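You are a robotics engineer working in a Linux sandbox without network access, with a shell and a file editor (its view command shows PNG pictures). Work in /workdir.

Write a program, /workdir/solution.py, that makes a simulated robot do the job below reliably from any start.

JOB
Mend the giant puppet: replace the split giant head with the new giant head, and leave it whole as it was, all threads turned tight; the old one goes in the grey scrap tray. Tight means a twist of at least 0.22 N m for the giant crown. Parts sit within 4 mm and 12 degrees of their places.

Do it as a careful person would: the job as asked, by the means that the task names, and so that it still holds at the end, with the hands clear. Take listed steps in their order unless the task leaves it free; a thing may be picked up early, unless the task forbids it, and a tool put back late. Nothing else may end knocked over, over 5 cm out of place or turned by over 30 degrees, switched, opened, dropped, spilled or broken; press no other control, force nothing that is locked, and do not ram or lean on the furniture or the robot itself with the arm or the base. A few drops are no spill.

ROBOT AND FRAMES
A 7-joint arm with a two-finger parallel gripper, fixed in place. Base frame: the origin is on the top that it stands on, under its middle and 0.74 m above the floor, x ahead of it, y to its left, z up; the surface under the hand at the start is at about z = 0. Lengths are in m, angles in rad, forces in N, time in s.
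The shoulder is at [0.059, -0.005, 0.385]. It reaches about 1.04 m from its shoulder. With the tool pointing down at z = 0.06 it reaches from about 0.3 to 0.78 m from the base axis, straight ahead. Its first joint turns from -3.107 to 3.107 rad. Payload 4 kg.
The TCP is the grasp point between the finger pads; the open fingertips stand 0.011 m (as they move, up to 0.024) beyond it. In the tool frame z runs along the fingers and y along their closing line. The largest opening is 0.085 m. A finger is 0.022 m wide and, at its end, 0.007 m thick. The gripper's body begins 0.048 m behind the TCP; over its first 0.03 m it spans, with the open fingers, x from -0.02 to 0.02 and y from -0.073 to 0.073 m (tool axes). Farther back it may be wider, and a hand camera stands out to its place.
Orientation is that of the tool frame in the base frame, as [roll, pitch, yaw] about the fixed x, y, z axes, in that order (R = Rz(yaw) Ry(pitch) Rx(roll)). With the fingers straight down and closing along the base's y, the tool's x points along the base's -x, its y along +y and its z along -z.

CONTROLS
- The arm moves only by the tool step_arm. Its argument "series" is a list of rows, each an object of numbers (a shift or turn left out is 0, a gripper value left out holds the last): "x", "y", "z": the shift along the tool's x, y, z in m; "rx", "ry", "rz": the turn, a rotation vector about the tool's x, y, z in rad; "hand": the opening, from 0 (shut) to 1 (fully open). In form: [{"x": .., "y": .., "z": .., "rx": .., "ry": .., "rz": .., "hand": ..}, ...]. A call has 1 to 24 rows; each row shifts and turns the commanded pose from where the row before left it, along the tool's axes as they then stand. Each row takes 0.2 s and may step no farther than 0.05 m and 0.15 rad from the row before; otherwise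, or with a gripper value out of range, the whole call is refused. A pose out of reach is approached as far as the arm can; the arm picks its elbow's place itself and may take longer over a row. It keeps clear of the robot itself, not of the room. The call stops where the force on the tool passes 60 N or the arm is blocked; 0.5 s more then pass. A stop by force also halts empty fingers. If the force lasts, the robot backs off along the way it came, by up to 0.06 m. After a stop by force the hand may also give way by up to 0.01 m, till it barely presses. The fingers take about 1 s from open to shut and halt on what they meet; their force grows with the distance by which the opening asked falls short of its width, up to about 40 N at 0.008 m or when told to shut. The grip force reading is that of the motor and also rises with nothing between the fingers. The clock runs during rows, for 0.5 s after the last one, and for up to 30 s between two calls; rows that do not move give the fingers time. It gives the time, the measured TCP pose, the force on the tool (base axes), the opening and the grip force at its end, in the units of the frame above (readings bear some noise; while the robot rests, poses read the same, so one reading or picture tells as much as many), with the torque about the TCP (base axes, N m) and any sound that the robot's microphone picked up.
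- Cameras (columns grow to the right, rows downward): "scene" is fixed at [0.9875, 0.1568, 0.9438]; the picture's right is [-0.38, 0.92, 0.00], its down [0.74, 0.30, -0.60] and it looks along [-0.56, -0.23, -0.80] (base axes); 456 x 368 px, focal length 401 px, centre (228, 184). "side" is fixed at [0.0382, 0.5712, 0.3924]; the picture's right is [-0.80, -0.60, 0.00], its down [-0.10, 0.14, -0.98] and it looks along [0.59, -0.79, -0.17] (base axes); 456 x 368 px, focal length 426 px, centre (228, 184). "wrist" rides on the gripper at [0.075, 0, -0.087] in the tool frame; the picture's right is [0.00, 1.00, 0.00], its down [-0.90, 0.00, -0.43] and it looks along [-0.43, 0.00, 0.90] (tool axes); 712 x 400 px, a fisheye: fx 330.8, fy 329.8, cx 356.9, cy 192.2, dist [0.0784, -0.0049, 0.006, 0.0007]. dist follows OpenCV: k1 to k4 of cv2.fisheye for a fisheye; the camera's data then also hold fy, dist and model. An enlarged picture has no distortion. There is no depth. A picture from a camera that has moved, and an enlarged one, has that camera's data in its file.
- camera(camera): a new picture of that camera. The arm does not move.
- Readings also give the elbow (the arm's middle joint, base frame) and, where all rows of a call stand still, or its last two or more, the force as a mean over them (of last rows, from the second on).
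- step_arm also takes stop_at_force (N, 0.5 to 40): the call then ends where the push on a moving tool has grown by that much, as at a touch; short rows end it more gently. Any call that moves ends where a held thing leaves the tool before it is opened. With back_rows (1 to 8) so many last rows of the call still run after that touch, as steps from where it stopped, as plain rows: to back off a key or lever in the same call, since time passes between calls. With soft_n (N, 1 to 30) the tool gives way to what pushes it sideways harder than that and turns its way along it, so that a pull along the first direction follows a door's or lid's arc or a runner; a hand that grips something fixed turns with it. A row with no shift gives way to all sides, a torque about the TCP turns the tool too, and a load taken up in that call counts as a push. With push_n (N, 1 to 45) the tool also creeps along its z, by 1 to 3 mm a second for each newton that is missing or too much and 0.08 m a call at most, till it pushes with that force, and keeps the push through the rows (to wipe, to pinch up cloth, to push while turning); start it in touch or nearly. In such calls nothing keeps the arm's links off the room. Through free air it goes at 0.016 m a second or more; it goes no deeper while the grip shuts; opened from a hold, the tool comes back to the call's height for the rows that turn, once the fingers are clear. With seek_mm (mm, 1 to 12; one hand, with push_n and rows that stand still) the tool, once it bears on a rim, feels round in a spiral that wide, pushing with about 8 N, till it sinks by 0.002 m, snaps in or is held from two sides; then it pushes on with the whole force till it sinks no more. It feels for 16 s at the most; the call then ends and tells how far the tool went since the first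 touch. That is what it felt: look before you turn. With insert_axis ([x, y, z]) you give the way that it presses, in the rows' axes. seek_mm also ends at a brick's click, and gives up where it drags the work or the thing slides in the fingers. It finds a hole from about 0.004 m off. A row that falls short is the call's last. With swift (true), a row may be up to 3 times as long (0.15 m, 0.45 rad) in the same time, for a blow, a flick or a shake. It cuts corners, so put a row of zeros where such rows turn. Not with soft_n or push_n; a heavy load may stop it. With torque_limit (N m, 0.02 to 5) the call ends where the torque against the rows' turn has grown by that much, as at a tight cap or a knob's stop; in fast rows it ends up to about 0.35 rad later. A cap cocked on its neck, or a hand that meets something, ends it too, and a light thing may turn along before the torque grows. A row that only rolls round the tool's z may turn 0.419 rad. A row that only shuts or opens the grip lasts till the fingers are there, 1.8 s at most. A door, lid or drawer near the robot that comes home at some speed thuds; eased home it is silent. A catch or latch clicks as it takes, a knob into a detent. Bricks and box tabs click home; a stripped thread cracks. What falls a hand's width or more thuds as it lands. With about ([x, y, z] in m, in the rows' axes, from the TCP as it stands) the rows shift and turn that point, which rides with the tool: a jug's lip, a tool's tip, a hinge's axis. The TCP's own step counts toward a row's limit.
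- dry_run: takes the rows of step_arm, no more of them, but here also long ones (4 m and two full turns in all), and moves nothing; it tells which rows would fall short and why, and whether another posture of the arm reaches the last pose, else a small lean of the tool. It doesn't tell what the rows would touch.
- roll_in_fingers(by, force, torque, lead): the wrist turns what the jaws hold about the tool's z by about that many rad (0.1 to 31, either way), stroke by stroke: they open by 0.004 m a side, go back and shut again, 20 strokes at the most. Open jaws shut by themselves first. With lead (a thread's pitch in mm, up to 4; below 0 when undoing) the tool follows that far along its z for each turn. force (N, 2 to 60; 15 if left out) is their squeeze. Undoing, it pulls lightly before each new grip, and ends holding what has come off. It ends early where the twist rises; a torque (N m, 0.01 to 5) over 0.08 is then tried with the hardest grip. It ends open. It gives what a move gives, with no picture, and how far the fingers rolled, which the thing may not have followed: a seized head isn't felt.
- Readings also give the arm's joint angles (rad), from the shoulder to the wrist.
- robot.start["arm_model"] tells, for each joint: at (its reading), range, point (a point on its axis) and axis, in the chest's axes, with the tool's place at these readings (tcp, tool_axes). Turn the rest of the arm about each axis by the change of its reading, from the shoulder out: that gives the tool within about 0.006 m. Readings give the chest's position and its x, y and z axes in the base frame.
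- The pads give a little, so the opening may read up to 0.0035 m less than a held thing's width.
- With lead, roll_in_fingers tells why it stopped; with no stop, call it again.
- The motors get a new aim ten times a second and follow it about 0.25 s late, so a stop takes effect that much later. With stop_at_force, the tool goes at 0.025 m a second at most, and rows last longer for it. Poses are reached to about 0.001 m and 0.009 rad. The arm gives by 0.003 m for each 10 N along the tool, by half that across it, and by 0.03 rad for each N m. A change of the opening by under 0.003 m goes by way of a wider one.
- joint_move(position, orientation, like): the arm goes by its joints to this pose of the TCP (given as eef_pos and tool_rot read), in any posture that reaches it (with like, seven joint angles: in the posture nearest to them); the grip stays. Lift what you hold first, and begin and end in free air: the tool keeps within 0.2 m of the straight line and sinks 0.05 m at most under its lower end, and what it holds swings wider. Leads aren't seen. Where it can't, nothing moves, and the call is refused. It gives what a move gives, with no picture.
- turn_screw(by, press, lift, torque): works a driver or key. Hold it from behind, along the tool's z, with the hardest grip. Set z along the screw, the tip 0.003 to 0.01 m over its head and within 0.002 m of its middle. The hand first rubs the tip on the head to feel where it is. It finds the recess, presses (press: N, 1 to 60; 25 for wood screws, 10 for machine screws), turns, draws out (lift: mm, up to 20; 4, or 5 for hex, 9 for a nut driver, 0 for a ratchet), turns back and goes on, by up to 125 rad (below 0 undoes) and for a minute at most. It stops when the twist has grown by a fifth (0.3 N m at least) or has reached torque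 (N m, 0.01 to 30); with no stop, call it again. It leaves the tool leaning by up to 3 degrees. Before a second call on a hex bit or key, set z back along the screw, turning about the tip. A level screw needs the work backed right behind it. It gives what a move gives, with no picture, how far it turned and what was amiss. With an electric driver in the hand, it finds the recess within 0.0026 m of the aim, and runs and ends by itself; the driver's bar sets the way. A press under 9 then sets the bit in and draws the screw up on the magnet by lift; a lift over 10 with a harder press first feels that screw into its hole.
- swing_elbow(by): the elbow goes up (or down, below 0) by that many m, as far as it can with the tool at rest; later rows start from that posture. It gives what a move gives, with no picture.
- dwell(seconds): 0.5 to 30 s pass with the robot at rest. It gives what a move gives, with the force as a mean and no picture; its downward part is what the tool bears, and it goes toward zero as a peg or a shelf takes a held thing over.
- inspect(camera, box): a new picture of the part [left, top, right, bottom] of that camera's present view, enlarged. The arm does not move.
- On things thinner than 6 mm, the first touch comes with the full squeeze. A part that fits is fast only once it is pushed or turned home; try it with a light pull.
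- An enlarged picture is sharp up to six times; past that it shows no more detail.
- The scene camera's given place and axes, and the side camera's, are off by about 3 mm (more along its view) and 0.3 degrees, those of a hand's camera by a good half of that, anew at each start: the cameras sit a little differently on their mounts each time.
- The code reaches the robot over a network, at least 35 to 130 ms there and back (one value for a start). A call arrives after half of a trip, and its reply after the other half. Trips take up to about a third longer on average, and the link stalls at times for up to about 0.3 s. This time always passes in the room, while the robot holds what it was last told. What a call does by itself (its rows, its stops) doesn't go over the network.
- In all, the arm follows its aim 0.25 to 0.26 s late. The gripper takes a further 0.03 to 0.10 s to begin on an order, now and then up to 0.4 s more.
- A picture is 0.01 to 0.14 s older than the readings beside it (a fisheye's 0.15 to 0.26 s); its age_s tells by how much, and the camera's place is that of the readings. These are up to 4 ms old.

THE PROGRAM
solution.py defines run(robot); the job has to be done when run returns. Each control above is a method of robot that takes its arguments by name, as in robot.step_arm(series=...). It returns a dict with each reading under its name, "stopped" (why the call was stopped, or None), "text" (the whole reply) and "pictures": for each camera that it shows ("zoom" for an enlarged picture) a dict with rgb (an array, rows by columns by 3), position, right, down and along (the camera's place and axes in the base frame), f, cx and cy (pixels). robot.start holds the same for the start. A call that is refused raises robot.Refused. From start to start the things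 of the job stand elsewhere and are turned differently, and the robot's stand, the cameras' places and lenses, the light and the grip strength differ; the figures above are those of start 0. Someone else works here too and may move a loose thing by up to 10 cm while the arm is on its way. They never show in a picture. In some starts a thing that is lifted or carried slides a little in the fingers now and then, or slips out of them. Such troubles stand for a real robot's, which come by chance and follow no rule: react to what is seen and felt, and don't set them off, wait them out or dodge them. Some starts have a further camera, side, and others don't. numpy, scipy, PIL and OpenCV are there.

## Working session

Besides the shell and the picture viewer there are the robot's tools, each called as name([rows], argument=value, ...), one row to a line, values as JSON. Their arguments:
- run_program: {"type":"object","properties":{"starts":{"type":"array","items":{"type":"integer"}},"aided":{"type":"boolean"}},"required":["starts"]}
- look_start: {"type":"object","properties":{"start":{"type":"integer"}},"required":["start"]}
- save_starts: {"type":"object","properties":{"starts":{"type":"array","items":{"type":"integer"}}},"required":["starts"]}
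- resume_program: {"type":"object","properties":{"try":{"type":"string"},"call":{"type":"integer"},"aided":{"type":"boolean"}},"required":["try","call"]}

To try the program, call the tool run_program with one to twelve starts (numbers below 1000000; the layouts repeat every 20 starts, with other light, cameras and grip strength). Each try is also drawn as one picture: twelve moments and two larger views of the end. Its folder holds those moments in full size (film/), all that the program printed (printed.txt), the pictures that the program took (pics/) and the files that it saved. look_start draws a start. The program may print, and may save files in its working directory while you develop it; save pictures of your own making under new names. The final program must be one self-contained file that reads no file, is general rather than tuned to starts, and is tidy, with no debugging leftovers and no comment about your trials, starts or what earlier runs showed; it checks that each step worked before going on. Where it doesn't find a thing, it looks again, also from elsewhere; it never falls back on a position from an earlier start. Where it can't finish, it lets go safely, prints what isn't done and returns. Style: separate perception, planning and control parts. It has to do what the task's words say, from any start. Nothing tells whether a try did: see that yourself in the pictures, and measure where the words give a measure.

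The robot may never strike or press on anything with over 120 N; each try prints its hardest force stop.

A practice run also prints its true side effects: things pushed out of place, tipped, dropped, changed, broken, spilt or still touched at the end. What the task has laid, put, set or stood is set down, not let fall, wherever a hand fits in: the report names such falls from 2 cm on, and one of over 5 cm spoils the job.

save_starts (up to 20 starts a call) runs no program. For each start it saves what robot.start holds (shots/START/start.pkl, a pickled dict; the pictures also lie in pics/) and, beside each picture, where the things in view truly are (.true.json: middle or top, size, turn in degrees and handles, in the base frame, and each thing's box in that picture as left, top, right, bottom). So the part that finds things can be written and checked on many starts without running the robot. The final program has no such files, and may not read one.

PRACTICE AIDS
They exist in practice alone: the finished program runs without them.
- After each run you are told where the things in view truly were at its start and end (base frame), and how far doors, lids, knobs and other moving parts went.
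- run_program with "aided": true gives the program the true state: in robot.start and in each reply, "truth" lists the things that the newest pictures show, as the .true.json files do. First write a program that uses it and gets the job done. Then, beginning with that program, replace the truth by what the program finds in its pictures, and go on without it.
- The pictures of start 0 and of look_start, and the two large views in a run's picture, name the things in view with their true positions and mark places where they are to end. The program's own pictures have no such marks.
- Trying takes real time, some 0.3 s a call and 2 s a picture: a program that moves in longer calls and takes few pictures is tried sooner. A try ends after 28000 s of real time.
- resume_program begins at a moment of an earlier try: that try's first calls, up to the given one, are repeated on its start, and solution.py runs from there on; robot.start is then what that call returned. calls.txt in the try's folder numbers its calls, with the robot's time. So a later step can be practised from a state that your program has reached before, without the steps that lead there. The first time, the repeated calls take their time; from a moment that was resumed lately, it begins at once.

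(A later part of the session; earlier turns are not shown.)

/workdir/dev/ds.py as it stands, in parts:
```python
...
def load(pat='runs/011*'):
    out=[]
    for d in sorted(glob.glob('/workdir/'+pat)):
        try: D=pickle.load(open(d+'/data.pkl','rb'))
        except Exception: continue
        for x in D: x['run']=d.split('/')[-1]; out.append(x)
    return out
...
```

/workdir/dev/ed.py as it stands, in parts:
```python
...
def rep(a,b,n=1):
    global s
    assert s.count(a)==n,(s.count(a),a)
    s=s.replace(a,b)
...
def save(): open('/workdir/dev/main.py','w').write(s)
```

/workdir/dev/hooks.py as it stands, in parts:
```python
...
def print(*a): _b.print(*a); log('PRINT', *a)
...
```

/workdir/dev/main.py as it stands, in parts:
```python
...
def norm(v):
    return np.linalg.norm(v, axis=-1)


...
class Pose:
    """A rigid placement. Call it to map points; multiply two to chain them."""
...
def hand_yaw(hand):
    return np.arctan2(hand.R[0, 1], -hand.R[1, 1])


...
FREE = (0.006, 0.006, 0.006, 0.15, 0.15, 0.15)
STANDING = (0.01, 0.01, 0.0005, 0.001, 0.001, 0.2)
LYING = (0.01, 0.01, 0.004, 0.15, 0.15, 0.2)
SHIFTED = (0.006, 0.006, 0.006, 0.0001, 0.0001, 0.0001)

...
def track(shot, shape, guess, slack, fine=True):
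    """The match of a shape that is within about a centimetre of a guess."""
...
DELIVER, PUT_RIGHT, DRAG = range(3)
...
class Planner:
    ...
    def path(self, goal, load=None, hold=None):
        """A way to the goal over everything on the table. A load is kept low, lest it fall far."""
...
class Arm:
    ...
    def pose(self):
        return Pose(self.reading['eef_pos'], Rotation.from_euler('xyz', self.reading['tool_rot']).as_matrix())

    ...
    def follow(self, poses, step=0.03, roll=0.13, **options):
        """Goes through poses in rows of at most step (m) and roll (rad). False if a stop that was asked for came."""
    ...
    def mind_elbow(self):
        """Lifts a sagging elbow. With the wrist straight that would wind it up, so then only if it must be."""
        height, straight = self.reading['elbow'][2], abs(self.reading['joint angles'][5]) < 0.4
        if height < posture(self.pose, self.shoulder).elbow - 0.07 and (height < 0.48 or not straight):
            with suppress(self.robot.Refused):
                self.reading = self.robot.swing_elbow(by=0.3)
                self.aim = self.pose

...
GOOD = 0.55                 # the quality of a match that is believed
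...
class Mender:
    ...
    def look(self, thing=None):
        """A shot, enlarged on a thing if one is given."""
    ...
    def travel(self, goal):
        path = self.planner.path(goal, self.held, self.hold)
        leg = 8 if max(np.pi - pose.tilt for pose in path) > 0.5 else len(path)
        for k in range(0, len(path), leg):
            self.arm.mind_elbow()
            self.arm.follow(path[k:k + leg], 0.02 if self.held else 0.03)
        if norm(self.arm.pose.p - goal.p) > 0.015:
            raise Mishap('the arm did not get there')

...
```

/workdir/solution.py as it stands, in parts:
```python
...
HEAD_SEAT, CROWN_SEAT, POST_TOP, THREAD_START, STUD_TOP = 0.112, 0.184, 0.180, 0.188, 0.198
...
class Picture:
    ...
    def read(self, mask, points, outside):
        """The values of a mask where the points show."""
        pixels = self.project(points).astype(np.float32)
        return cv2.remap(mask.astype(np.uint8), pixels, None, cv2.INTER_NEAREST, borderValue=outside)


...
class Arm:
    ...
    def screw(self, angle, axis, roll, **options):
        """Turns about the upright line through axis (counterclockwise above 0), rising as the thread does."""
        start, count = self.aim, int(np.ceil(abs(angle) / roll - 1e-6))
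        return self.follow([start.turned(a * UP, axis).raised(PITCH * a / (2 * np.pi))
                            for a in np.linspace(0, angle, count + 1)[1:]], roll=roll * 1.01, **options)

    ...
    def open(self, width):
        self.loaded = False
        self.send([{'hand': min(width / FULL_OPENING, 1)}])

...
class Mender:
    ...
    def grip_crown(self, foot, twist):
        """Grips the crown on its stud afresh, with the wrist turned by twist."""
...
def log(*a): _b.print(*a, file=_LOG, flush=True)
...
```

```bash
cd /workdir; sed -n 1260,1660p dev/main.py
```

```text
                return False
        return True

    def take(self, thing):
        self.arm.shut()
        self.held, self.hold = thing, self.arm.pose.inverse() * thing.pose

    def let_go(self, opening=None):
        thing, self.held = self.held, None
        thing.pose = self.arm.pose * self.hold
        self.arm.open(opening or OPENING[thing.shape])
        self.arm.move(self.arm.aim.backed(HOVER), 0.01)

    def plan_grip(self, thing, targets, max_lean, keep):
        """A plan for one of targets, else one that betters how the part lies. keep favours the hand's present turn."""
        planner = self.planner
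        hands = [(cost + keep * norm(rotvec(hand.R.T @ self.arm.aim.R)), hand)
                 for cost, hand in grips(thing, planner.heading(thing.centre))]
        plan = (planner.choose(thing, targets, hands, DELIVER, max_lean)
                or planner.choose(thing, planner.table_places(thing, thing.centre), hands, PUT_RIGHT)
                or not self.on_post(thing) and planner.choose_drag(thing, self.floor(thing.centre)))
        if not plan:
            raise Impossible(f'the {thing.name} lies where the hand cannot get at it')
        return plan

    def grasp(self, thing, targets, max_lean):
        """Takes a part once it is seen to lie still; returns the plan that goes with that grip."""
        self.arm.open(OPENING[thing.shape])
        still, plan = False, None
        for _ in range(8):
            if not (still and plan.purpose == DRAG):
                plan = self.plan_grip(thing, targets(), max_lean, 0.3 * still)
            hand, hover, before = plan.hand, plan.hand.backed(HOVER), thing.centre
            if still and norm(hover.p - self.arm.aim.p) < 0.008 and norm(rotvec(hover.R.T @ self.arm.aim.R)) < 0.15:
                if abs(self.arm.width - plan.opening) > 0.002:
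                    self.arm.open(plan.opening)
                self.arm.move(hover)
                self.arm.move(hand.backed(0.045), 0.01)
                if self.arm.move(hand, 0.005, stop_at_force=6) and self.arm.settle(hand, stop_at_force=6):
                    match = track(self.look(thing), thing.shape, thing.pose, FREE)
                    if match.quality > GOOD and norm(match.pose(thing.shape.centre) - before) < 0.004:
                        self.take(thing)
                        return plan
                self.arm.move(hover, 0.01)
            else:
                self.travel(hover)
            seen = self.observe(thing)
            still = seen and norm(thing.centre - before) < 0.003
            if not seen and not (self.on_post(thing) and self.look_on_post(thing)):
                self.overview(thing)
        raise Mishap(f'the {thing.name} could not be gripped')

    def drag(self, plan):
        """Draws the gripped part just over its floor to the plan's target and lets go."""
        start = self.held.centre
        shift = (plan.target(self.held.shape.centre) - start) * (1, 1, 0)
        self.arm.move(self.arm.aim.raised(0.004), 0.002)
        self.arm.move(Pose(shift) * self.arm.aim, 0.005, stop_at_force=8)
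        self.arm.move(self.arm.aim.raised(self.floor(start + shift) - self.floor(start) - 0.006), 0.002, stop_at_force=4)
        self.let_go(plan.opening)

    def lift(self):
        """Takes the held part straight up, off the post if it is on it."""
        self.held.pose = self.arm.pose * self.hold
        if self.on_post(self.held):
            for _ in range(4):
                rise = STUD_TOP + 0.006 - (self.arm.pose * self.hold).p[2]
                if rise < 0.002 or self.arm.move(self.arm.aim.raised(rise), 0.005, stop_at_force=15, soft_n=3):
                    break
            else:
                raise Mishap(f'the {self.held.name} sticks on the post')
        else:
            self.arm.move(self.arm.aim.raised(0.012), 0.004)
        self.check_hold()

    def lower(self, target):
        """Sets the held part down from just above its place and lets go."""
        self.check_hold()
        for _ in range(4):
            hand = target * self.hold.inverse()
            free = self.arm.move(hand.raised(0.016), 0.004, stop_at_force=5) and self.arm.move(hand.raised(-0.005), 0.002, stop_at_force=4)
            self.check_hold()
            gap = self.held.points[:, 2].min() - self.floor(target.p)
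            if gap < (0.003 if free else 0.017) and norm(rotvec(target.R.T @ self.held.pose.R)) < 0.1:
                return self.let_go()
            self.arm.move(self.arm.aim.raised(0.01), 0.005)
        raise Mishap(f'something is under the {self.held.name}')

    def set_aside(self):
        """Puts the held part on a free part of the table."""
        thing = self.held
        thing.pose = self.arm.pose * self.hold
        near = self.body.pose.p if thing.pose.p[2] > 0.1 else thing.centre
        target = self.planner.place(thing, self.hold, self.planner.table_places(thing, near))
        if not target:
            raise Impossible(f'there is no room for the {thing.name}')
        self.carry(target.raised(0.02))
        self.lower(target)

    def fetch(self, thing, targets, max_lean=MAX_LEAN):
        """Lifts a part, ready for one of targets(). One that has fallen or is hemmed in is first put right."""
        for _ in range(7):
            plan = self.grasp(thing, targets, max_lean)
            if plan.purpose == DRAG:
                self.drag(plan)
            else:
                self.lift()
                if plan.purpose == DELIVER:
                    return plan.target
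                self.carry(plan.target.raised(0.02))
                self.lower(plan.target)
            if not self.observe(thing) or self.arm.wound:
                self.overview(thing)
        raise Impossible(f'the {thing.name} could not be put right')

    def grip_crown(self, foot, twist):
        """Grips the crown on its stud afresh, with the wrist turned by twist."""
        axis = self.body.pose.p
        hand = hand_pose(axis + (foot + CROWN_GRIP) * UP, self.planner.heading(axis) + twist)
        self.arm.loaded, self.held = False, None
        self.arm.open(0.062)
        self.arm.spin(self.planner.twist(self.arm.aim) - twist)
        if not (self.arm.move(hand, 0.005, stop_at_force=8) and self.arm.settle(hand)):
            raise Mishap('the fingers met something beside the crown')
        self.crown.pose = self.seat(foot)
        try:
            self.take(self.crown)
        except Mishap:
            self.crown.pose = None
            raise

    def unscrew(self):
        """Turns the crown back stroke by stroke till it follows a light pull."""
        foot = np.clip(self.crown.pose.p[2], CROWN_SEAT, THREAD_START)
        for _ in range(24):
            self.grip_crown(foot, -STROKE / 2)
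            self.arm.follow([self.arm.aim.raised(PITCH * STROKE / (2 * np.pi)) * Pose(np.zeros(3), turn(-STROKE * UP))], roll=0.35)
            foot = min(foot + PITCH * STROKE / (2 * np.pi), THREAD_START)
            start = self.arm.aim
            if self.arm.move(start.raised(0.006), 0.001, stop_at_force=4):
                self.check_hold()
                if self.crown.pose.p[2] > THREAD_START + 0.003:
                    return
            self.arm.move(start, 0.002)
        self.let_go()
        raise Impossible('the crown does not come loose')

    def slide_down_post(self):
        """Threads the held head over the stud and slides it down the square post."""
        self.carry(self.seat(STUD_TOP + 0.012))
        for twist in (0, 0, 0.05, -0.05, 0.1, -0.1):
            def at(height):
                return self.seat(height).turned(twist * UP, self.body.pose.p)
            if (self.arm.pose * self.hold).p[2] > POST_TOP + 0.008:
                self.align(at(STUD_TOP + 0.004))
                self.arm.move(at(POST_TOP + 0.003) * self.hold.inverse(), 0.003, stop_at_force=5)
            if POST_TOP - 0.008 < (self.arm.pose * self.hold).p[2] <= POST_TOP + 0.008:
                self.align(at(POST_TOP + 0.003))
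            for _ in range(2):
                drop = (self.arm.pose * self.hold).p[2] - HEAD_SEAT
                if drop > 0.0015:
                    self.arm.move(self.arm.aim.raised(-drop - 0.004), 0.003, stop_at_force=8, soft_n=2)
            self.check_hold()
            if self.held.pose.p[2] < HEAD_SEAT + 0.002:
                return
            self.arm.move(self.arm.aim.raised(0.005), 0.002, stop_at_force=15, soft_n=3)
        raise Mishap('the new head does not go down the post')

    def set_on_stud(self):
        """Lowers the held crown over the stud, as far as it goes."""
        axis = self.body.pose.p
        upright = Pose(axis, tipped((self.arm.pose * self.hold).R, 0))
        spin = self.planner.heading(axis) + STROKE / 2 - hand_yaw(upright * self.hold.inverse())
        upright = upright.turned(spin * UP, axis)
        self.carry(upright.raised(STUD_TOP + 0.015))
        for attempt in range(4):
            self.align(upright.raised(STUD_TOP + 0.003))
            self.arm.move(upright.raised(CROWN_SEAT) * self.hold.inverse(), 0.002, stop_at_force=3)
            if attempt and (self.arm.pose * self.hold).p[2] > STUD_TOP - 0.004:
                self.arm.rest(4, push_n=6, seek_mm=3)
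            self.check_hold()
            if self.crown.pose.p[2] < STUD_TOP - 0.004:
                return
            self.arm.move(self.arm.aim.raised(0.006), 0.002)
        raise Mishap('the crown does not go onto the stud')

    def screw_down(self):
        """Turns the crown on stroke by stroke till the twist rises."""
        foot = THREAD_START
        for stroke in range(20):
            self.grip_crown(foot, STROKE / 2)
            push = {'push_n': 4} if stroke < 3 or foot <= CROWN_SEAT else {}
            if not self.arm.screw(-STROKE, self.body.pose.p, 0.1, torque_limit=0.15, **push):
                return
            foot = max(foot - PITCH * STROKE / (2 * np.pi), CROWN_SEAT)
        raise Mishap('the thread of the crown does not take')

    def tighten(self):
        """Turns on in small steps till the twist is there; returns the most that was felt."""
        most = 0.0
        for twist in (0.9, 0.7, 1.1):
            self.grip_crown(CROWN_SEAT, twist)
            rest, felt = self.arm.twist, [0.0]
            while len(felt) < 40 and sorted(felt)[-2:][0] < TIGHT:
                self.arm.screw(-0.02, self.body.pose.p, 0.1)
                felt.append(self.arm.twist - rest)
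            most = max(most, sorted(felt)[-2])
            if most > ENOUGH:
                break
        return most

    # ---- the steps ----

    def find_puppet(self):
        """Finds the puppet, measures its axis and the camera's offset on the crown, and finds the rest."""
        scene = self.robot.start['pictures']['scene']
        ahead = self.planner.heading(scene['position'] - scene['along'] * scene['position'][2] / scene['along'][2])
        for vantage in VANTAGES + [(-0.9, 0.36, 0.42), (1.7, 0.36, 0.42)]:
            self.arm.jump(self.vantage(ahead, *vantage))
            shot = self.camera.shoot()
            best = best_of(search(shot, PUPPET, place, 0.0) for place in patches(shot, PUPPET))
            if best.quality > 0.4 and best.alone > 0.7:
                break
        else:
            raise Impossible('the puppet is nowhere to be seen')
        self.body.pose = best.pose
        self.old.pose, self.crown.pose = self.seat(HEAD_SEAT), self.seat(CROWN_SEAT)
        self.overview(self.tray, self.new)
        axis, sightings = self.body.pose.p, []
        for twist in (1.2, 0, -1.2):
            self.travel(hand_pose(axis + 0.275 * UP, self.planner.heading(axis) + twist))
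            shot = self.look(self.crown)
            match = track(shot, CROWN, self.crown.pose, SHIFTED)
            if match.quality < GOOD:
                raise Mishap('the crown is not to be made out on the puppet')
            sightings.append((self.arm.pose, match.pose.p))
            shot.hidden |= shot.wide.silhouette(self.figure(), 0.01)
            self.note_ground(shot)
        axis = self.camera.calibrate(sightings, CROWN_SEAT) * (1, 1, 0)
        self.travel(hand_pose(axis + 0.33 * UP, self.planner.heading(axis) - STROKE / 2))
        plate = track(self.look(self.body), PUPPET, Pose(axis, self.body.pose.R), STANDING).pose
        self.body.pose = Pose(axis, turn(bearing(plate.R[:, 0]) * UP))
        self.old.pose, self.crown.pose = self.seat(HEAD_SEAT), self.seat(CROWN_SEAT)

    def take_off_crown(self):
        if self.on_post(self.crown):
            self.travel(hand_pose(self.body.pose.p + 0.27 * UP, self.planner.heading(self.body.pose.p) - STROKE / 2))
            self.unscrew()
            self.lift()
            self.set_aside()
        if not self.look_on_post(self.old):
            raise Mishap('the top of the split head is not in view')
        quarters = round(wrap(bearing(self.old.pose.R[:, 0]) - bearing(self.body.pose.R[:, 0])) / (np.pi / 2))
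        self.facing = turn(quarters * np.pi / 2 * UP)

    def scrap_old_head(self):
        if self.on_post(self.crown):
            raise Impossible('the crown is in the way')
        self.overview(self.tray, *([] if self.on_post(self.old) else [self.old]))
        try:
            target = self.fetch(self.old, lambda: self.planner.tray_places(self.old, self.tray))
        except Impossible:
            if self.old.pose and self.in_tray(self.old.centre):     # it has slipped into the tray by itself
                return
            raise
        for _ in range(4):
            self.carry(target.raised(0.05))
            before = self.tray.pose
            if not self.observe(self.tray):
                self.travel(Pose(0.03 * UP - 0.08 * level(hand_yaw(self.arm.aim))) * self.arm.aim)
                if not self.observe(self.tray):
                    raise Mishap('the tray is not where it was')
                self.carry(target.raised(0.05))
            if norm(self.tray.pose.p - before.p) < 0.006:
                break
            self.old.pose = self.arm.pose * self.hold
            target = self.planner.place(self.old, self.hold, self.planner.tray_places(self.old, self.tray))
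            if not target:
                raise Mishap('the tray is out of reach with this grip')
        self.lower(target)
        if not (self.observe(self.old) and self.in_tray(self.old.centre)):
            raise Mishap('the split head is not to be seen in the tray')

    def is_seated(self, head):
        error = (self.seat(HEAD_SEAT) * Pose(np.zeros(3), self.facing)).inverse() * head.pose
        return self.on_post(head) and abs(error.p[2]) < 0.003 and norm(rotvec(error.R)) < 0.14

    def mount_new_head(self):
        if self.on_post(self.old):
            raise Impossible('the split head is in the way')
        self.body.pose, self.facing = self.body.pose * Pose(np.zeros(3), self.facing), np.eye(3)
        if not (self.new.pose and self.is_seated(self.new)):
            if not self.on_post(self.new):
                self.overview(self.new)
            self.fetch(self.new, lambda: [(0, self.seat(HEAD_SEAT))], max_lean=0.5)
            self.slide_down_post()
            self.let_go()
            if not (self.observe(self.new) and self.is_seated(self.new)):
                raise Mishap('the new head is not down on its seat')

    def screw_on_crown(self):
        if not (self.new.pose and self.is_seated(self.new)):
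            raise Impossible('the new head is not on')
        axis = self.body.pose.p
        if self.on_post(self.crown):
            self.travel(hand_pose(axis + 0.27 * UP, self.planner.heading(axis) - STROKE / 2))
            self.unscrew()
            self.arm.move(self.arm.aim.raised(-0.008), 0.002, stop_at_force=3)
        else:
            self.overview(self.crown)
            self.fetch(self.crown, lambda: [(0, self.seat(THREAD_START).turned(a * UP, axis)) for a in range(6)], max_lean=0.1)
            self.set_on_stud()
        self.screw_down()
        twist = self.tighten()
        self.let_go()
        if not (self.observe(self.crown) and self.crown.pose.p[2] < CROWN_SEAT + 0.002):
            raise Mishap('the crown went tight before it was down')
        if twist < ENOUGH:
            raise Impossible(f'the fingers got only {twist:.2f} N m onto the crown')
        print(f'The crown is tight at {twist:.2f} N m.')

    # ---- running them ----

    def recover(self):
        """Gets the hand empty and clear, and finds the part that it had."""
        thing = self.held
        if thing and self.arm.loaded:
            thing.pose = self.arm.pose * self.hold
            if self.on_post(thing) and thing.pose.p[2] < STUD_TOP - 0.008:
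                self.let_go()
            else:
                self.arm.move(self.arm.aim.raised(0.02), 0.005, stop_at_force=15)
                self.set_aside()
                return
        else:
            self.held = None
            self.arm.rest(12)
            self.arm.open(OPENING[HEAD])
            self.arm.move(self.arm.aim.backed(0.04).raised(0.02), 0.01, stop_at_force=15)
        if thing:
            near_post = norm((self.arm.pose.p - self.body.pose.p)[:2]) < 0.2
            thing.pose = None
            if not (near_post and self.look_on_post(thing)):
                twins = [other for other in self.planner.others(thing) if other.shape is thing.shape and not self.on_post(other)]
                self.overview(*twins, thing)

    def attempt(self, step):
        """Runs a step till it has worked; returns why it didn't, or None."""
        reason, muddled = None, False
        for _ in range(7):
            try:
                if muddled:
                    self.recover()
                step()
                return None
            except (Mishap, self.robot.Refused) as mishap:
                reason, muddled = str(mishap), True
                print(f'Trying again: {reason}.')
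            except Impossible as obstacle:
                return str(obstacle)
        return reason

    def withdraw(self):
        """Leaves the hand empty and high."""
        try:
            if self.held:
                self.recover()
            if self.body.pose:
                self.travel(self.vantage(self.planner.heading(self.body.pose.p), *VANTAGES[0]))
        except (Mishap, Impossible, self.robot.Refused) as trouble:
            print(f'While withdrawing: {trouble}.')
            if self.arm.loaded:
                self.arm.move(self.arm.aim.raised(-0.3), 0.005, stop_at_force=5)
                self.let_go()

    def mend(self):
        steps = [('finding the puppet', self.find_puppet, True), ('taking the crown off', self.take_off_crown, True),
                 ('putting the split head in the tray', self.scrap_old_head, False),
                 ('mounting the new head', self.mount_new_head, False), ('screwing the crown on', self.screw_on_crown, False)]
        undone = []
        for name, step, needed in steps:
            reason = 'an earlier step failed' if any(blocking for _, blocking in undone) else self.attempt(step)
            if reason:
                undone.append((f'{name} ({reason})', needed))
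                self.withdraw()
        self.withdraw()
        print('Not done: ' + '; '.join(text for text, _ in undone) + '.' if undone else 'The puppet is mended.')


def run(robot):
    Mender(robot).mend()
```

```bash
cd /workdir/dev; cp main.py main_v2.py; cat ed.py; cat mk.sh; cat > e30.py <<'EOF'
from ed import *
rep("""                    match = track(self.look(thing), thing.shape, thing.pose, FREE)
                    if match.quality > GOOD and norm(match.pose(thing.shape.centre) - before) < 0.004:""",
"""                    match = track(self.look(thing), thing.shape, thing.pose, SLID)
                    if match.quality > GOOD and norm(match.pose(thing.shape.centre) - before) < 0.004:""")
rep("""STANDING = (0.01, 0.01, 0.0005, 0.001, 0.001, 0.2)
""", """STANDING = (0.01, 0.01, 0.0005, 0.001, 0.001, 0.2)
SLID = (0.006, 0.006, 0.001, 0.02, 0.02, 0.15)
""")
rep("""            still = seen and norm(thing.centre - before) < 0.003
""", """            shift = Pose(thing.centre - before)
            still = seen and norm(shift.p) < (0.008 if plan.purpose == DRAG else 0.003)
            plan = plan._replace(hand=shift * hand, target=shift * plan.target)
""")
rep("""        leg = 8 if max(np.pi - pose.tilt for pose in path) > 0.5 else len(path)
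        for k in range(0, len(path), leg):
            self.arm.mind_elbow()
            self.arm.follow(path[k:k + leg], 0.02 if self.held else 0.03)
""", """        leaning = max(np.pi - pose.tilt for pose in path) > 0.5
        leg = 5 if leaning else len(path)
        self.arm.mind_elbow()
        for k in range(0, len(path), leg):
            self.arm.follow(path[k:k + leg], 0.02 if self.held else 0.03)
            if leaning:
                self.arm.mind_elbow()
""")
save()
EOF
python e30.py; diff main.py main_v2.py; cat hooks.py; cat drophook.py; grep -rl -i crack ../runs/*/*/ 2>/dev/null | head
```

```text
s=open('/workdir/dev/main.py').read()
def rep(a,b,n=1):
    global s
    assert s.count(a)==n,(s.count(a),a)
    s=s.replace(a,b)
def between(a,b,new):
    global s
    i=s.index(a); j=s.index(b,i)
    s=s[:i]+new+s[j:]
def save(): open('/workdir/dev/main.py','w').write(s)
cd /workdir/dev
case "$1" in
 clean) cp main.py ../solution.py;;
 drop) python - <<P
h=open('hooks.py').read().replace('#DROPS',open('drophook.py').read())
open('../solution.py','w').write(open('main.py').read()+h)
P
 ;;
 *) cat main.py hooks.py > ../solution.py;;
esac
python -m py_compile ../solution.py && rm -rf ../__pycache__
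471d470
< SLID = (0.006, 0.006, 0.001, 0.02, 0.02, 0.15)
1243,1245c1242
<         leaning = max(np.pi - pose.tilt for pose in path) > 0.5
<         leg = 5 if leaning else len(path)
<         self.arm.mind_elbow()
---
>         leg = 8 if max(np.pi - pose.tilt for pose in path) > 0.5 else len(path)
1246a1244
>             self.arm.mind_elbow()
1248,1249d1245
<             if leaning:
<                 self.arm.mind_elbow()
1303c1299
<                     match = track(self.look(thing), thing.shape, thing.pose, SLID)
---
>                     match = track(self.look(thing), thing.shape, thing.pose, FREE)
1311,1313c1307
<             shift = Pose(thing.centre - before)
<             still = seen and norm(shift.p) < (0.008 if plan.purpose == DRAG else 0.003)
<             plan = plan._replace(hand=shift * hand, target=shift * plan.target)
---
>             still = seen and norm(thing.centre - before) < 0.003


# ---------------- dev hooks ----------------
import time as _t, pickle as _pk, traceback as _tb, builtins as _b, random as _rnd
_LOG = open('log.txt', 'w')
def log(*a): _b.print(*a, file=_LOG, flush=True)
def print(*a): _b.print(*a); log('PRINT', *a)
_T, _DATA, _S = {}, [], dict(n=0, depth=0, clock=0)
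np.set_printoptions(precision=1, suppress=True, linewidth=200)
_NAMES = {'split head': 'split giant head', 'new head': 'new giant head', 'crown': 'giant crown', 'tray': 'grey scrap tray top'}
class _Spy:
    def __init__(s, r): s.r = r; s.start = r.start; s.Refused = r.Refused; s.note(r.start)
    def note(s, o):
        for t in o.get('truth', []): _T[t['name'] + (' top' if 'top' in t else '')] = t
        _S['clock'] = o.get('clock', _S['clock'])
    def __getattr__(s, name):
        def f(**kw):
            o = getattr(s.r, name)(**kw); _S['n'] += 1; s.note(o)
            if name in ('camera', 'inspect'):
                m = _S['m']; pic = list(o['pictures'].values())[0]
                if name == 'camera': _DATA.append(dict(n=_S['n'], pic=pic, zoom=None, p=m.arm.pose.p, R=m.arm.pose.R, width=m.arm.width, truth=dict(_T), offset=m.camera.offset, tag='', things={t.name: (t.pose.p, t.pose.R) for t in m.things if t.pose}))
                else: _DATA[-1]['zoom'] = pic
            elif name == 'dry_run':
                if 'short' in o['text']: log('  ' * _S['depth'], '  dry', o['text'][:110])
            else:
                extra = [l for l in o['text'].split('\n') if not l.startswith(('chest', 'elbow', 'clock', 'eef_pos', 'tool_rot', 'wrist_f', 'ft_t', 'width', 'gripper_f', 'joint', 'mean f', 'truth'))]
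                extra = [l for l in extra if not (_S.get('quiet') and 'the force on the tool changed' in l)]
                extra = [l.replace('the force on the tool changed by as much as was asked', 'TOUCH').split('; the commanded')[0] for l in extra]
                if extra: log('  ' * _S['depth'], ' #%d' % _S['n'], o['eef_pos'], 'F', o['wrist_force'], 'T', o['ft_torque'][2], 'w', o['width'], ' | '.join(extra)[:150])
                if o['elbow'][2] < 0.44: log('  ' * _S['depth'], ' #%d LOW ELBOW' % _S['n'], name, o['elbow'], 'tcp', o['eef_pos'], 'q', o['joint angles'])
                _S['j3'] = max(_S.get('j3', 0), abs(o['joint angles'][2]))
                _S['elbow'] = min(_S.get('elbow', 9), o['elbow'][2])
            return o
        return f
def _err(th):
    t = _T.get(_NAMES.get(th.name))
    if not th.pose: return 'pose None'
    s = '%s tilt %.0f' % (th.pose.p * 1000, np.degrees(th.pose.tilt))
    if not t: return s
    if th.shape is TRAY: return s + ' err %s' % ((th.pose.p[:2] - t['top'][:2]) * 1000)
    c = th.pose((0.0042, 0, 0.036) if th.shape is HEAD else (0, 0, 0.024))
    return s + ' err %s truetilt %s' % ((c - t['centre']) * 1000, t['tilt']) + (' dyaw %.0f' % np.degrees(wrap(bearing(th.pose.R[:, 0]) - np.radians(t['yaw'] - 90))) if th.shape is HEAD and t['tilt'] < 20 else '')
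def _wrap(cls, name, enter=True):
    f = getattr(cls, name)
    def g(self, *a, **k):
        ths = [x for x in a if isinstance(x, Thing)] or ([self.held] if getattr(self, 'held', None) else [])
        lab = name + '(' + ','.join(t.name for t in ths) + ')'; t0 = _t.process_time()
        if enter: log('  ' * _S['depth'], '>', lab, '#%d t=%.0f' % (_S['n'], _S['clock']))
        _S['depth'] += 1; q = _S.get('quiet'); _S['quiet'] = q or name == 'unscrew'
        try: r = f(self, *a, **k)
        finally: _S['depth'] -= 1; _S['quiet'] = q
        if _DATA and not _DATA[-1]['tag']: _DATA[-1]['tag'] = lab
        if name.startswith('choose'): r2 = r and 'twist %.2f lean %.2f open %.3f -> %s tilt %.2f' % (self.twist(r[0]), np.pi - r[0].tilt, r[1], r[2].p * 1000, r[2].tilt)
        elif name == 'place': r2 = r and '-> %s tilt %.2f' % (r.p * 1000, r.tilt)
        else: r2 = r if isinstance(r, (bool, float, np.bool_)) else ''
        if not enter or ths or r2 != '': log('  ' * _S['depth'], '<' if enter else '-', lab, r2, *[_err(t) for t in ths], 'q %.2f %.2f' % _S.get('q', (0, 0)) if name in ('observe', 'check_hold', 'pick_out', 'look_on_post') else '', 'cpu %.1f' % (_t.process_time() - t0))
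        return r
    setattr(cls, name, g)
for _n in 'find_puppet take_off_crown scrap_old_head mount_new_head screw_on_crown recover overview grasp drag lift lower set_aside unscrew slide_down_post set_on_stud screw_down tighten'.split(): _wrap(Mender, _n)
for _n in 'observe check_hold look_on_post'.split(): _wrap(Mender, _n, False)
_wrap(Planner, 'choose', False); _wrap(Planner, 'place', False); _wrap(Planner, 'choose_drag', False)
_judge = judge
def judge(*a):
    m = _judge(*a); _S['q'] = (m.quality, m.alone); return m
#DROPS
def run(robot):
    m = _S['m'] = Mender(_Spy(robot))
    try: m.mend()
    except Exception: log(_tb.format_exc()); raise
    finally:
        log('END clock', _S['clock'], 'calls', _S['n'], 'cpu', _t.process_time(), 'min elbow', _S.get('elbow'), 'j3', _S.get('j3'), 'offset', m.camera.offset * 1000)
        _pk.dump(_DATA, open('data.pkl', 'wb')); np.save('ground.npy', m.ground.height)
# dev only: lets go of each part at random points, to exercise the recovery
_rng = _rnd.Random(int(_t.time() * 1000))
_BUDGET = {'crown': 2, 'split head': 1, 'new head': 2}
def _drop(self):
    th = self.held; _BUDGET[th.name] -= 1
    log('DEVDROP', th.name, (self.arm.pose * self.hold).p * 1000)
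    self.robot.step_arm(series=[{'hand': 0.8}, {}, {}])
    self.arm.reading = self.robot.step_arm(series=[{}]); self.arm.aim = self.arm.pose; self.arm.loaded = False
    raise Mishap('dev drop')
_travel0 = Mender.travel
def _travel(self, goal):
    th = self.held
    if th and _BUDGET.get(th.name, 0) > 0 and _rng.random() < 0.45:
        path = self.planner.path(goal, self.held, self.hold)
        high = [k for k in range(1, len(path)) if (path[k] * self.hold).p[2] > 0.08]
        if high:
            self.arm.follow(path[:_rng.choice(high) + 1], 0.02); _drop(self)
    return _travel0(self, goal)
Mender.travel = _travel
_hold0 = Mender.check_hold
def _hold(self):
    th = self.held
    if _BUDGET.get(th.name, 0) > 0 and 0.12 < (self.arm.pose * self.hold).p[2] and _rng.random() < 0.2: _drop(self)
    return _hold0(self)
Mender.check_hold = _hold
```

```bash
cd /workdir/dev; sh mk.sh; python - <<'EOF'
s=open('/workdir/solution.py').read()
s=s.replace('#DROPS','''
_tight0 = Mender.tighten
def _tight(self):
    most = _tight0(self)
    self.arm.loaded, self.held = False, None
    self.arm.open(0.062); self.arm.rest(10)
    self.grip_crown(CROWN_SEAT, -0.3)
    rest = self.arm.twist; felt = []
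    for k in range(14):
        self.arm.screw(0.015, self.body.pose.p, 0.1); felt.append(round(self.arm.twist - rest, 2))
    log('UNDO TORQUES', felt)
    return _tight0(self)
Mender.tighten = _tight
''')
open('/workdir/solution.py','w').write(s)
EOF
python -m py_compile /workdir/solution.py; rm -rf /workdir/__pycache__; cat sm.sh
```

```text
cd /workdir/runs; for d in $1_*; do echo "== $d $(tail -1 $d/log.txt)"; grep -E "DEVDROP|PRINT|> drag|False|stopped|short|look_on_post|LOW|Error" $d/log.txt | grep -v -E "TOUCH|torque grew" | cut -c1-${2:-170} | uniq -w 22; done
```

run_program(starts=[40,41], aided=true)

```text
start 40: the program ran to its end; ended at 629 s after 449 calls; force stops 0; side effects: none; picture: runs/021_start40/film.png
truly, at the start (base frame, m): new giant head middle [0.43, 0.019, 0.036], turned -143.0 degrees; giant crown middle [0.493, -0.147, 0.208], turned 171.0 degrees; split giant head middle [0.494, -0.143, 0.148], turned 171.0 degrees; grey scrap tray top [0.744, -0.198, 0.004], turned 171.0 degrees; blue paint tin middle [0.347, 0.202, 0.025], turned 175.0 degrees
truly, at the end (base frame, m): new giant head middle [0.493, -0.143, 0.148], turned 171.0 degrees; giant crown middle [0.493, -0.147, 0.208], turned -134.0 degrees; split giant head middle [0.744, -0.196, 0.04], turned -99.0 degrees; grey scrap tray top [0.744, -0.198, 0.004], turned 171.0 degrees
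The crown is tight at 0.42 N m.
The puppet is mended.

start 41: the program ran to its end; ended at 663 s after 483 calls; force stops 0; side effects: none; picture: runs/021_start41/film.png
truly, at the start (base frame, m): new giant head middle [0.279, -0.204, 0.036], turned 142.0 degrees; giant crown middle [0.493, -0.217, 0.208], turned 171.0 degrees; split giant head middle [0.494, -0.214, 0.148], turned 171.0 degrees; grey scrap tray top [0.737, -0.223, 0.004], turned 148.0 degrees
truly, at the end (base frame, m): new giant head middle [0.494, -0.214, 0.148], turned 170.0 degrees; giant crown middle [0.493, -0.217, 0.208], turned -144.0 degrees; split giant head middle [0.735, -0.223, 0.04], turned -114.0 degrees; grey scrap tray top [0.737, -0.223, 0.004], turned 148.0 degrees
The crown is tight at 0.39 N m.
The puppet is mended.
```

```bash
cd /workdir; sh dev/sm.sh 021; grep -E "UNDO|tighten" runs/021_*/log.txt; ls runs | tail -5; diff dev/main.py solution.py | head -5
```

```text
== 021_start40 END clock 628.8 calls 449 cpu 90.30474711 min elbow 0.4914 j3 1.682 offset [ 1.   0.2 -3.7]
   - look_on_post(split head) True [ 492.7 -147.3  111.1] tilt 1 err [-0.6  0.2 -1. ] truetilt 0 dyaw -0 q 0.51 0.85 cpu 2.5
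PRINT The crown is tight at 0.42 N m.
PRINT The puppet is mended.
== 021_start41 END clock 662.8 calls 483 cpu 88.540070336 min elbow 0.5085 j3 1.6 offset [-2.   1.2  0.3]
   - look_on_post(split head) True [ 492.7 -218.7  111. ] tilt 1 err [-0.5 -0.1 -1. ] truetilt 0 dyaw 0 q 0.50 0.84 cpu 2.5
PRINT The crown is tight at 0.39 N m.
PRINT The puppet is mended.
runs/021_start40/log.txt:   > tighten(crown) #383 t=562
runs/021_start40/log.txt:   < tighten(crown) 0.39999999999999997 [ 492.8 -146.5  184. ] tilt 0 err [-0.2  0.5  0. ] truetilt 0  cpu 0.1
runs/021_start40/log.txt:UNDO TORQUES [-0.36, -0.56, -0.48, -0.33, -0.41, -0.49, -0.43, -0.18, -0.16, -0.18, -0.36, -0.25, -0.23, -0.27]
runs/021_start40/log.txt:   > tighten(crown) #429 t=604
runs/021_start40/log.txt:   < tighten(crown) 0.42 [ 492.8 -146.5  184. ] tilt 0 err [-0.2  0.5  0. ] truetilt 0  cpu 0.0
runs/021_start41/log.txt:   > tighten(crown) #415 t=594
runs/021_start41/log.txt:   < tighten(crown) 0.39 [ 492.9 -217.6  184. ] tilt 0 err [-0.1 -0.6  0. ] truetilt 0  cpu 0.1
runs/021_start41/log.txt:UNDO TORQUES [-0.07, -0.18, -0.15, 0.08, 0.03, 0.2, 0.4, -0.05, 0.02, -0.14, -0.07, 0.12, -0.06, -0.05]
runs/021_start41/log.txt:   > tighten(crown) #460 t=637
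runs/021_start41/log.txt:   < tighten(crown) 0.39 [ 492.9 -217.6  184. ] tilt 0 err [-0.1 -0.6  0. ] truetilt 0  cpu 0.0
020_start38
020_start39
020_start44
021_start40
021_start41
1656a1657,1741
> 
> 
> # ---------------- dev hooks ----------------
> import time as _t, pickle as _pk, traceback as _tb, builtins as _b, random as _rnd
```

```bash
cd /workdir; sed -n 395,470p runs/021_start41/calls.txt | cut -c1-200; grep -n -A25 "> screw_down" runs/021_start41/log.txt | cut -c1-220; python - <<'EOF'
import pickle
D=pickle.load(open('/workdir/runs/021_start41/data.pkl','rb'))
print(D[-1]['truth']['giant crown'])
EOF
```

```text
395 554.9 s step_arm
396 556.1 s step_arm
397 559.1 s step_arm
398 559.9 s step_arm
399 561.8 s step_arm
400 567.3 s step_arm
401 568.5 s step_arm
402 571.4 s step_arm
403 572.2 s step_arm
404 573.0 s step_arm
405 573.7 s step_arm
406 574.5 s step_arm
407 575.3 s step_arm
408 577.2 s step_arm
409 582.7 s step_arm
410 583.9 s step_arm
411 586.8 s step_arm
412 587.6 s step_arm
413 588.4 s step_arm
414 590.2 s step_arm
415 593.5 s step_arm
416 594.7 s step_arm
417 596.2 s step_arm
418 597.0 s step_arm
419 598.9 s step_arm
420 599.6 s step_arm
421 600.4 s step_arm
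422 601.2 s step_arm
423 602.0 s step_arm
424 602.8 s step_arm
425 603.5 s step_arm
426 604.4 s step_arm
427 605.1 s step_arm
428 605.9 s step_arm
429 606.8 s step_arm
430 607.6 s step_arm
431 608.4 s step_arm
432 609.1 s step_arm
433 609.9 s step_arm
434 610.7 s step_arm
435 611.5 s step_arm
436 612.3 s step_arm
437 613.4 s step_arm
438 616.0 s step_arm
439 616.8 s step_arm
440 618.0 s step_arm
441 618.8 s step_arm
442 619.5 s step_arm
443 620.3 s step_arm
444 621.1 s step_arm
445 621.9 s step_arm
446 623.8 s step_arm
447 624.5 s step_arm
448 625.3 s step_arm
449 626.1 s step_arm
450 627.0 s step_arm
451 628.0 s step_arm
452 628.8 s step_arm
453 630.3 s step_arm
454 631.3 s step_arm
455 632.1 s step_arm
456 633.7 s step_arm
457 634.5 s step_arm
458 635.3 s step_arm
459 636.1 s step_arm
460 636.9 s step_arm
461 638.8 s step_arm
462 640.2 s step_arm
463 641.0 s step_arm
464 641.8 s step_arm
465 643.7 s step_arm
466 644.5 s step_arm
467 645.2 s step_arm
468 646.0 s step_arm
469 646.8 s step_arm
470 647.6 s step_arm
82:   > screw_down(crown) #331 t=437
83-      #415 [0.4925, -0.2172, 0.2086] F [-0.4, 0.7, -0.2] T -0.12 w 0.0435 stopped in row 12: the torque grew by the amount asked
84-   < screw_down(crown)  [ 492.9 -217.6  184.2] tilt 0 err [-0.1 -0.6  0.2] truetilt 0  cpu 0.4
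85-   > tighten(crown) #415 t=594
86-   < tighten(crown) 0.39 [ 492.9 -217.6  184. ] tilt 0 err [-0.1 -0.6  0. ] truetilt 0  cpu 0.1
87-UNDO TORQUES [-0.07, -0.18, -0.15, 0.08, 0.03, 0.2, 0.4, -0.05, 0.02, -0.14, -0.07, 0.12, -0.06, -0.05]
88-   > tighten(crown) #460 t=637
89-   < tighten(crown) 0.39 [ 492.9 -217.6  184. ] tilt 0 err [-0.1 -0.6  0. ] truetilt 0  cpu 0.0
90-   - observe(crown) True [ 493.1 -218.2  184.1] tilt 1 err [ 0.3 -0.8  0.1] truetilt 0 q 0.92 0.57 cpu 0.5
91-PRINT The crown is tight at 0.39 N m.
92-  #482 [0.4929, -0.2168, 0.2778] F [0.1, 0.0, -0.6] T 0.0 w 0.0689 out of reach, approached as far as the arm can: row 1
93-PRINT The puppet is mended.
94-END clock 662.8 calls 483 cpu 88.540070336 min elbow 0.5085 j3 1.6 offset [-2.   1.2  0.3]
{'name': 'giant crown', 'centre': [0.493, -0.217, 0.208], 'size': [0.044, 0.044, 0.048], 'yaw': -144.0, 'tilt': 0, 'foot_top_z': [0.184, 0.232]}
```

```bash
cd /workdir; cat > dev/exp_t.py <<'EOF'


def run(robot):
    robot.start.setdefault('arm_model', {'point': [[0,0,0],[0.059, -0.005, 0.0]]})
    m = Mender(robot)
    arm = m.arm
    m.body.pose = Pose([0.4929, -0.2176, 0])
    def true_yaw():
        o = robot.camera(camera='wrist')
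        for t in o['truth']:
            if t['name'] == 'giant crown': return t['yaw']
    def show(tag):
        a = arm.reading['ft_torque']; 
        arm.rest(3)
        print(tag, 'aim %.3f yaw %.3f' % (hand_yaw(arm.aim), hand_yaw(arm.pose)), 'T', a, 'then', arm.reading['ft_torque'], 'F', arm.reading['wrist_force'], 'w', arm.width, 'true', true_yaw(), 'q', arm.reading['joint angles'][4:])
    show('start')
    m.grip_crown(CROWN_SEAT, 0.9)
    show('gripped')
    for k in range(22):
        arm.screw(-0.02, m.body.pose.p, 0.1)
        show('cw')
        if arm.twist > 0.42: break
    arm.loaded = False
    arm.open(0.062)
    show('open')
    m.grip_crown(CROWN_SEAT, -0.3)
    show('gripped')
    for k in range(20):
        arm.screw(0.015, m.body.pose.p, 0.1)
        show('ccw')
    print(arm.reading['text'])
EOF
cat dev/main.py dev/exp_t.py > solution.py
```

```text
(no output)
```

resume_program(try="runs/021_start41", call=415, aided=true)

```text
start 41: the program crashed; ended at 588 s after 7 calls; force stops 0; side effects: none; picture: runs/022_start41/film.png
truly, at the start (base frame, m): new giant head middle [0.279, -0.204, 0.036], turned 142.0 degrees; giant crown middle [0.493, -0.217, 0.208], turned 171.0 degrees; split giant head middle [0.494, -0.214, 0.148], turned 171.0 degrees; grey scrap tray top [0.737, -0.223, 0.004], turned 148.0 degrees
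truly, at the end (base frame, m): new giant head middle [0.494, -0.213, 0.148], turned 171.0 degrees; giant crown middle [0.499, -0.06, 0.024], turned -172.0 degrees; split giant head middle [0.736, -0.224, 0.04], turned -114.0 degrees; grey scrap tray top [0.737, -0.223, 0.004], turned 148.0 degrees; giant leaflet middle [0.45, -0.483, 0.133], turned 171.0 degrees; grey scrap tray middle [0.737, -0.223, 0.018], turned 148.0 degrees; blue paint tin middle [0.347, 0.131, 0.025], turned 175.0 degrees
start aim -2.841 yaw -2.840 T [0.01, 0.03, -0.02] then [0.0, -0.03, -0.02] F [0.4, -0.5, 0.4] w 0.0 true -172.0 q [1.466, 1.892, 2.871]
Traceback (most recent call last):
  File "solution.py", line 1673, in run
    m.grip_crown(CROWN_SEAT, 0.9)
    ~~~~~~~~~~~~^^^^^^^^^^^^^^^^^
  File "solution.py", line 1392, in grip_crown
    self.take(self.crown)
    ~~~~~~~~~^^^^^^^^^^^^
  File "solution.py", line 1268, in take
    self.arm.shut()
    ~~~~~~~~~~~~~^^
  File "solution.py", line 1085, in shut
    raise Mishap('the fingers shut on nothing')
<run_path>.Mishap: the fingers shut on nothing
```

```bash
cd /workdir/dev; sh mk.sh; python - <<'EOF'
s=open('/workdir/solution.py').read()
s=s.replace('#DROPS','''
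_tight0 = Mender.tighten
def _tight(self):
    m, arm, robot = self, self.arm, self.robot
    def true_yaw():
        o = robot.camera(camera='wrist')
        return [t['yaw'] for t in o['truth'] if t['name'] in ('giant crown', 'new giant head')]
    def show(tag):
        a = arm.reading['ft_torque']; y = hand_yaw(arm.pose)
        arm.rest(3)
        log('EXP', tag, 'aim %.3f yaw %.3f %.3f' % (hand_yaw(arm.aim), y, hand_yaw(arm.pose)), 'T', a, 'then', arm.reading['ft_torque'], 'F', arm.reading['wrist_force'], 'w', arm.width, 'true', true_yaw(), 'q', arm.reading['joint angles'][4:])
    show('start')
    m.grip_crown(CROWN_SEAT, 0.9)
    show('gripped')
    for k in range(22):
        arm.screw(-0.02, m.body.pose.p, 0.1)
        show('cw')
        if arm.twist > 0.38: break
    arm.loaded = False
    arm.open(0.062)
    show('open')
    m.grip_crown(CROWN_SEAT, -0.3)
    show('gripped')
    for k in range(20):
        arm.screw(0.015, m.body.pose.p, 0.1)
        show('ccw')
    log(arm.reading['text'])
    return _tight0(self)
Mender.tighten = _tight
''')
open('/workdir/solution.py','w').write(s)
EOF
python -m py_compile /workdir/solution.py; rm -rf /workdir/__pycache__
```

```text
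(no output)
```

run_program(starts=[41,40], aided=true)

```text
start 41: the program ran to its end; ended at 701 s after 564 calls; force stops 0; side effects: none; picture: runs/023_start41/film.png
truly, at the start (base frame, m): new giant head middle [0.279, -0.204, 0.036], turned 142.0 degrees; giant crown middle [0.493, -0.217, 0.208], turned 171.0 degrees; split giant head middle [0.494, -0.214, 0.148], turned 171.0 degrees; grey scrap tray top [0.737, -0.223, 0.004], turned 148.0 degrees
truly, at the end (base frame, m): new giant head middle [0.493, -0.213, 0.148], turned 170.0 degrees; giant crown middle [0.493, -0.217, 0.208], turned -141.0 degrees; split giant head middle [0.734, -0.223, 0.04], turned -114.0 degrees; grey scrap tray top [0.737, -0.223, 0.004], turned 148.0 degrees
The crown is tight at 0.38 N m.
The puppet is mended.

start 40: the program ran to its end; ended at 682 s after 538 calls; force stops 0; side effects: none; picture: runs/023_start40/film.png
truly, at the start (base frame, m): new giant head middle [0.43, 0.019, 0.036], turned -143.0 degrees; giant crown middle [0.493, -0.147, 0.208], turned 171.0 degrees; split giant head middle [0.494, -0.143, 0.148], turned 171.0 degrees; grey scrap tray top [0.744, -0.198, 0.004], turned 171.0 degrees; blue paint tin middle [0.347, 0.202, 0.025], turned 175.0 degrees
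truly, at the end (base frame, m): new giant head middle [0.494, -0.143, 0.148], turned 171.0 degrees; giant crown middle [0.493, -0.147, 0.208], turned -107.0 degrees; split giant head middle [0.743, -0.196, 0.04], turned -100.0 degrees; grey scrap tray top [0.744, -0.198, 0.004], turned 171.0 degrees
The crown is tight at 0.36 N m.
The puppet is mended.
```

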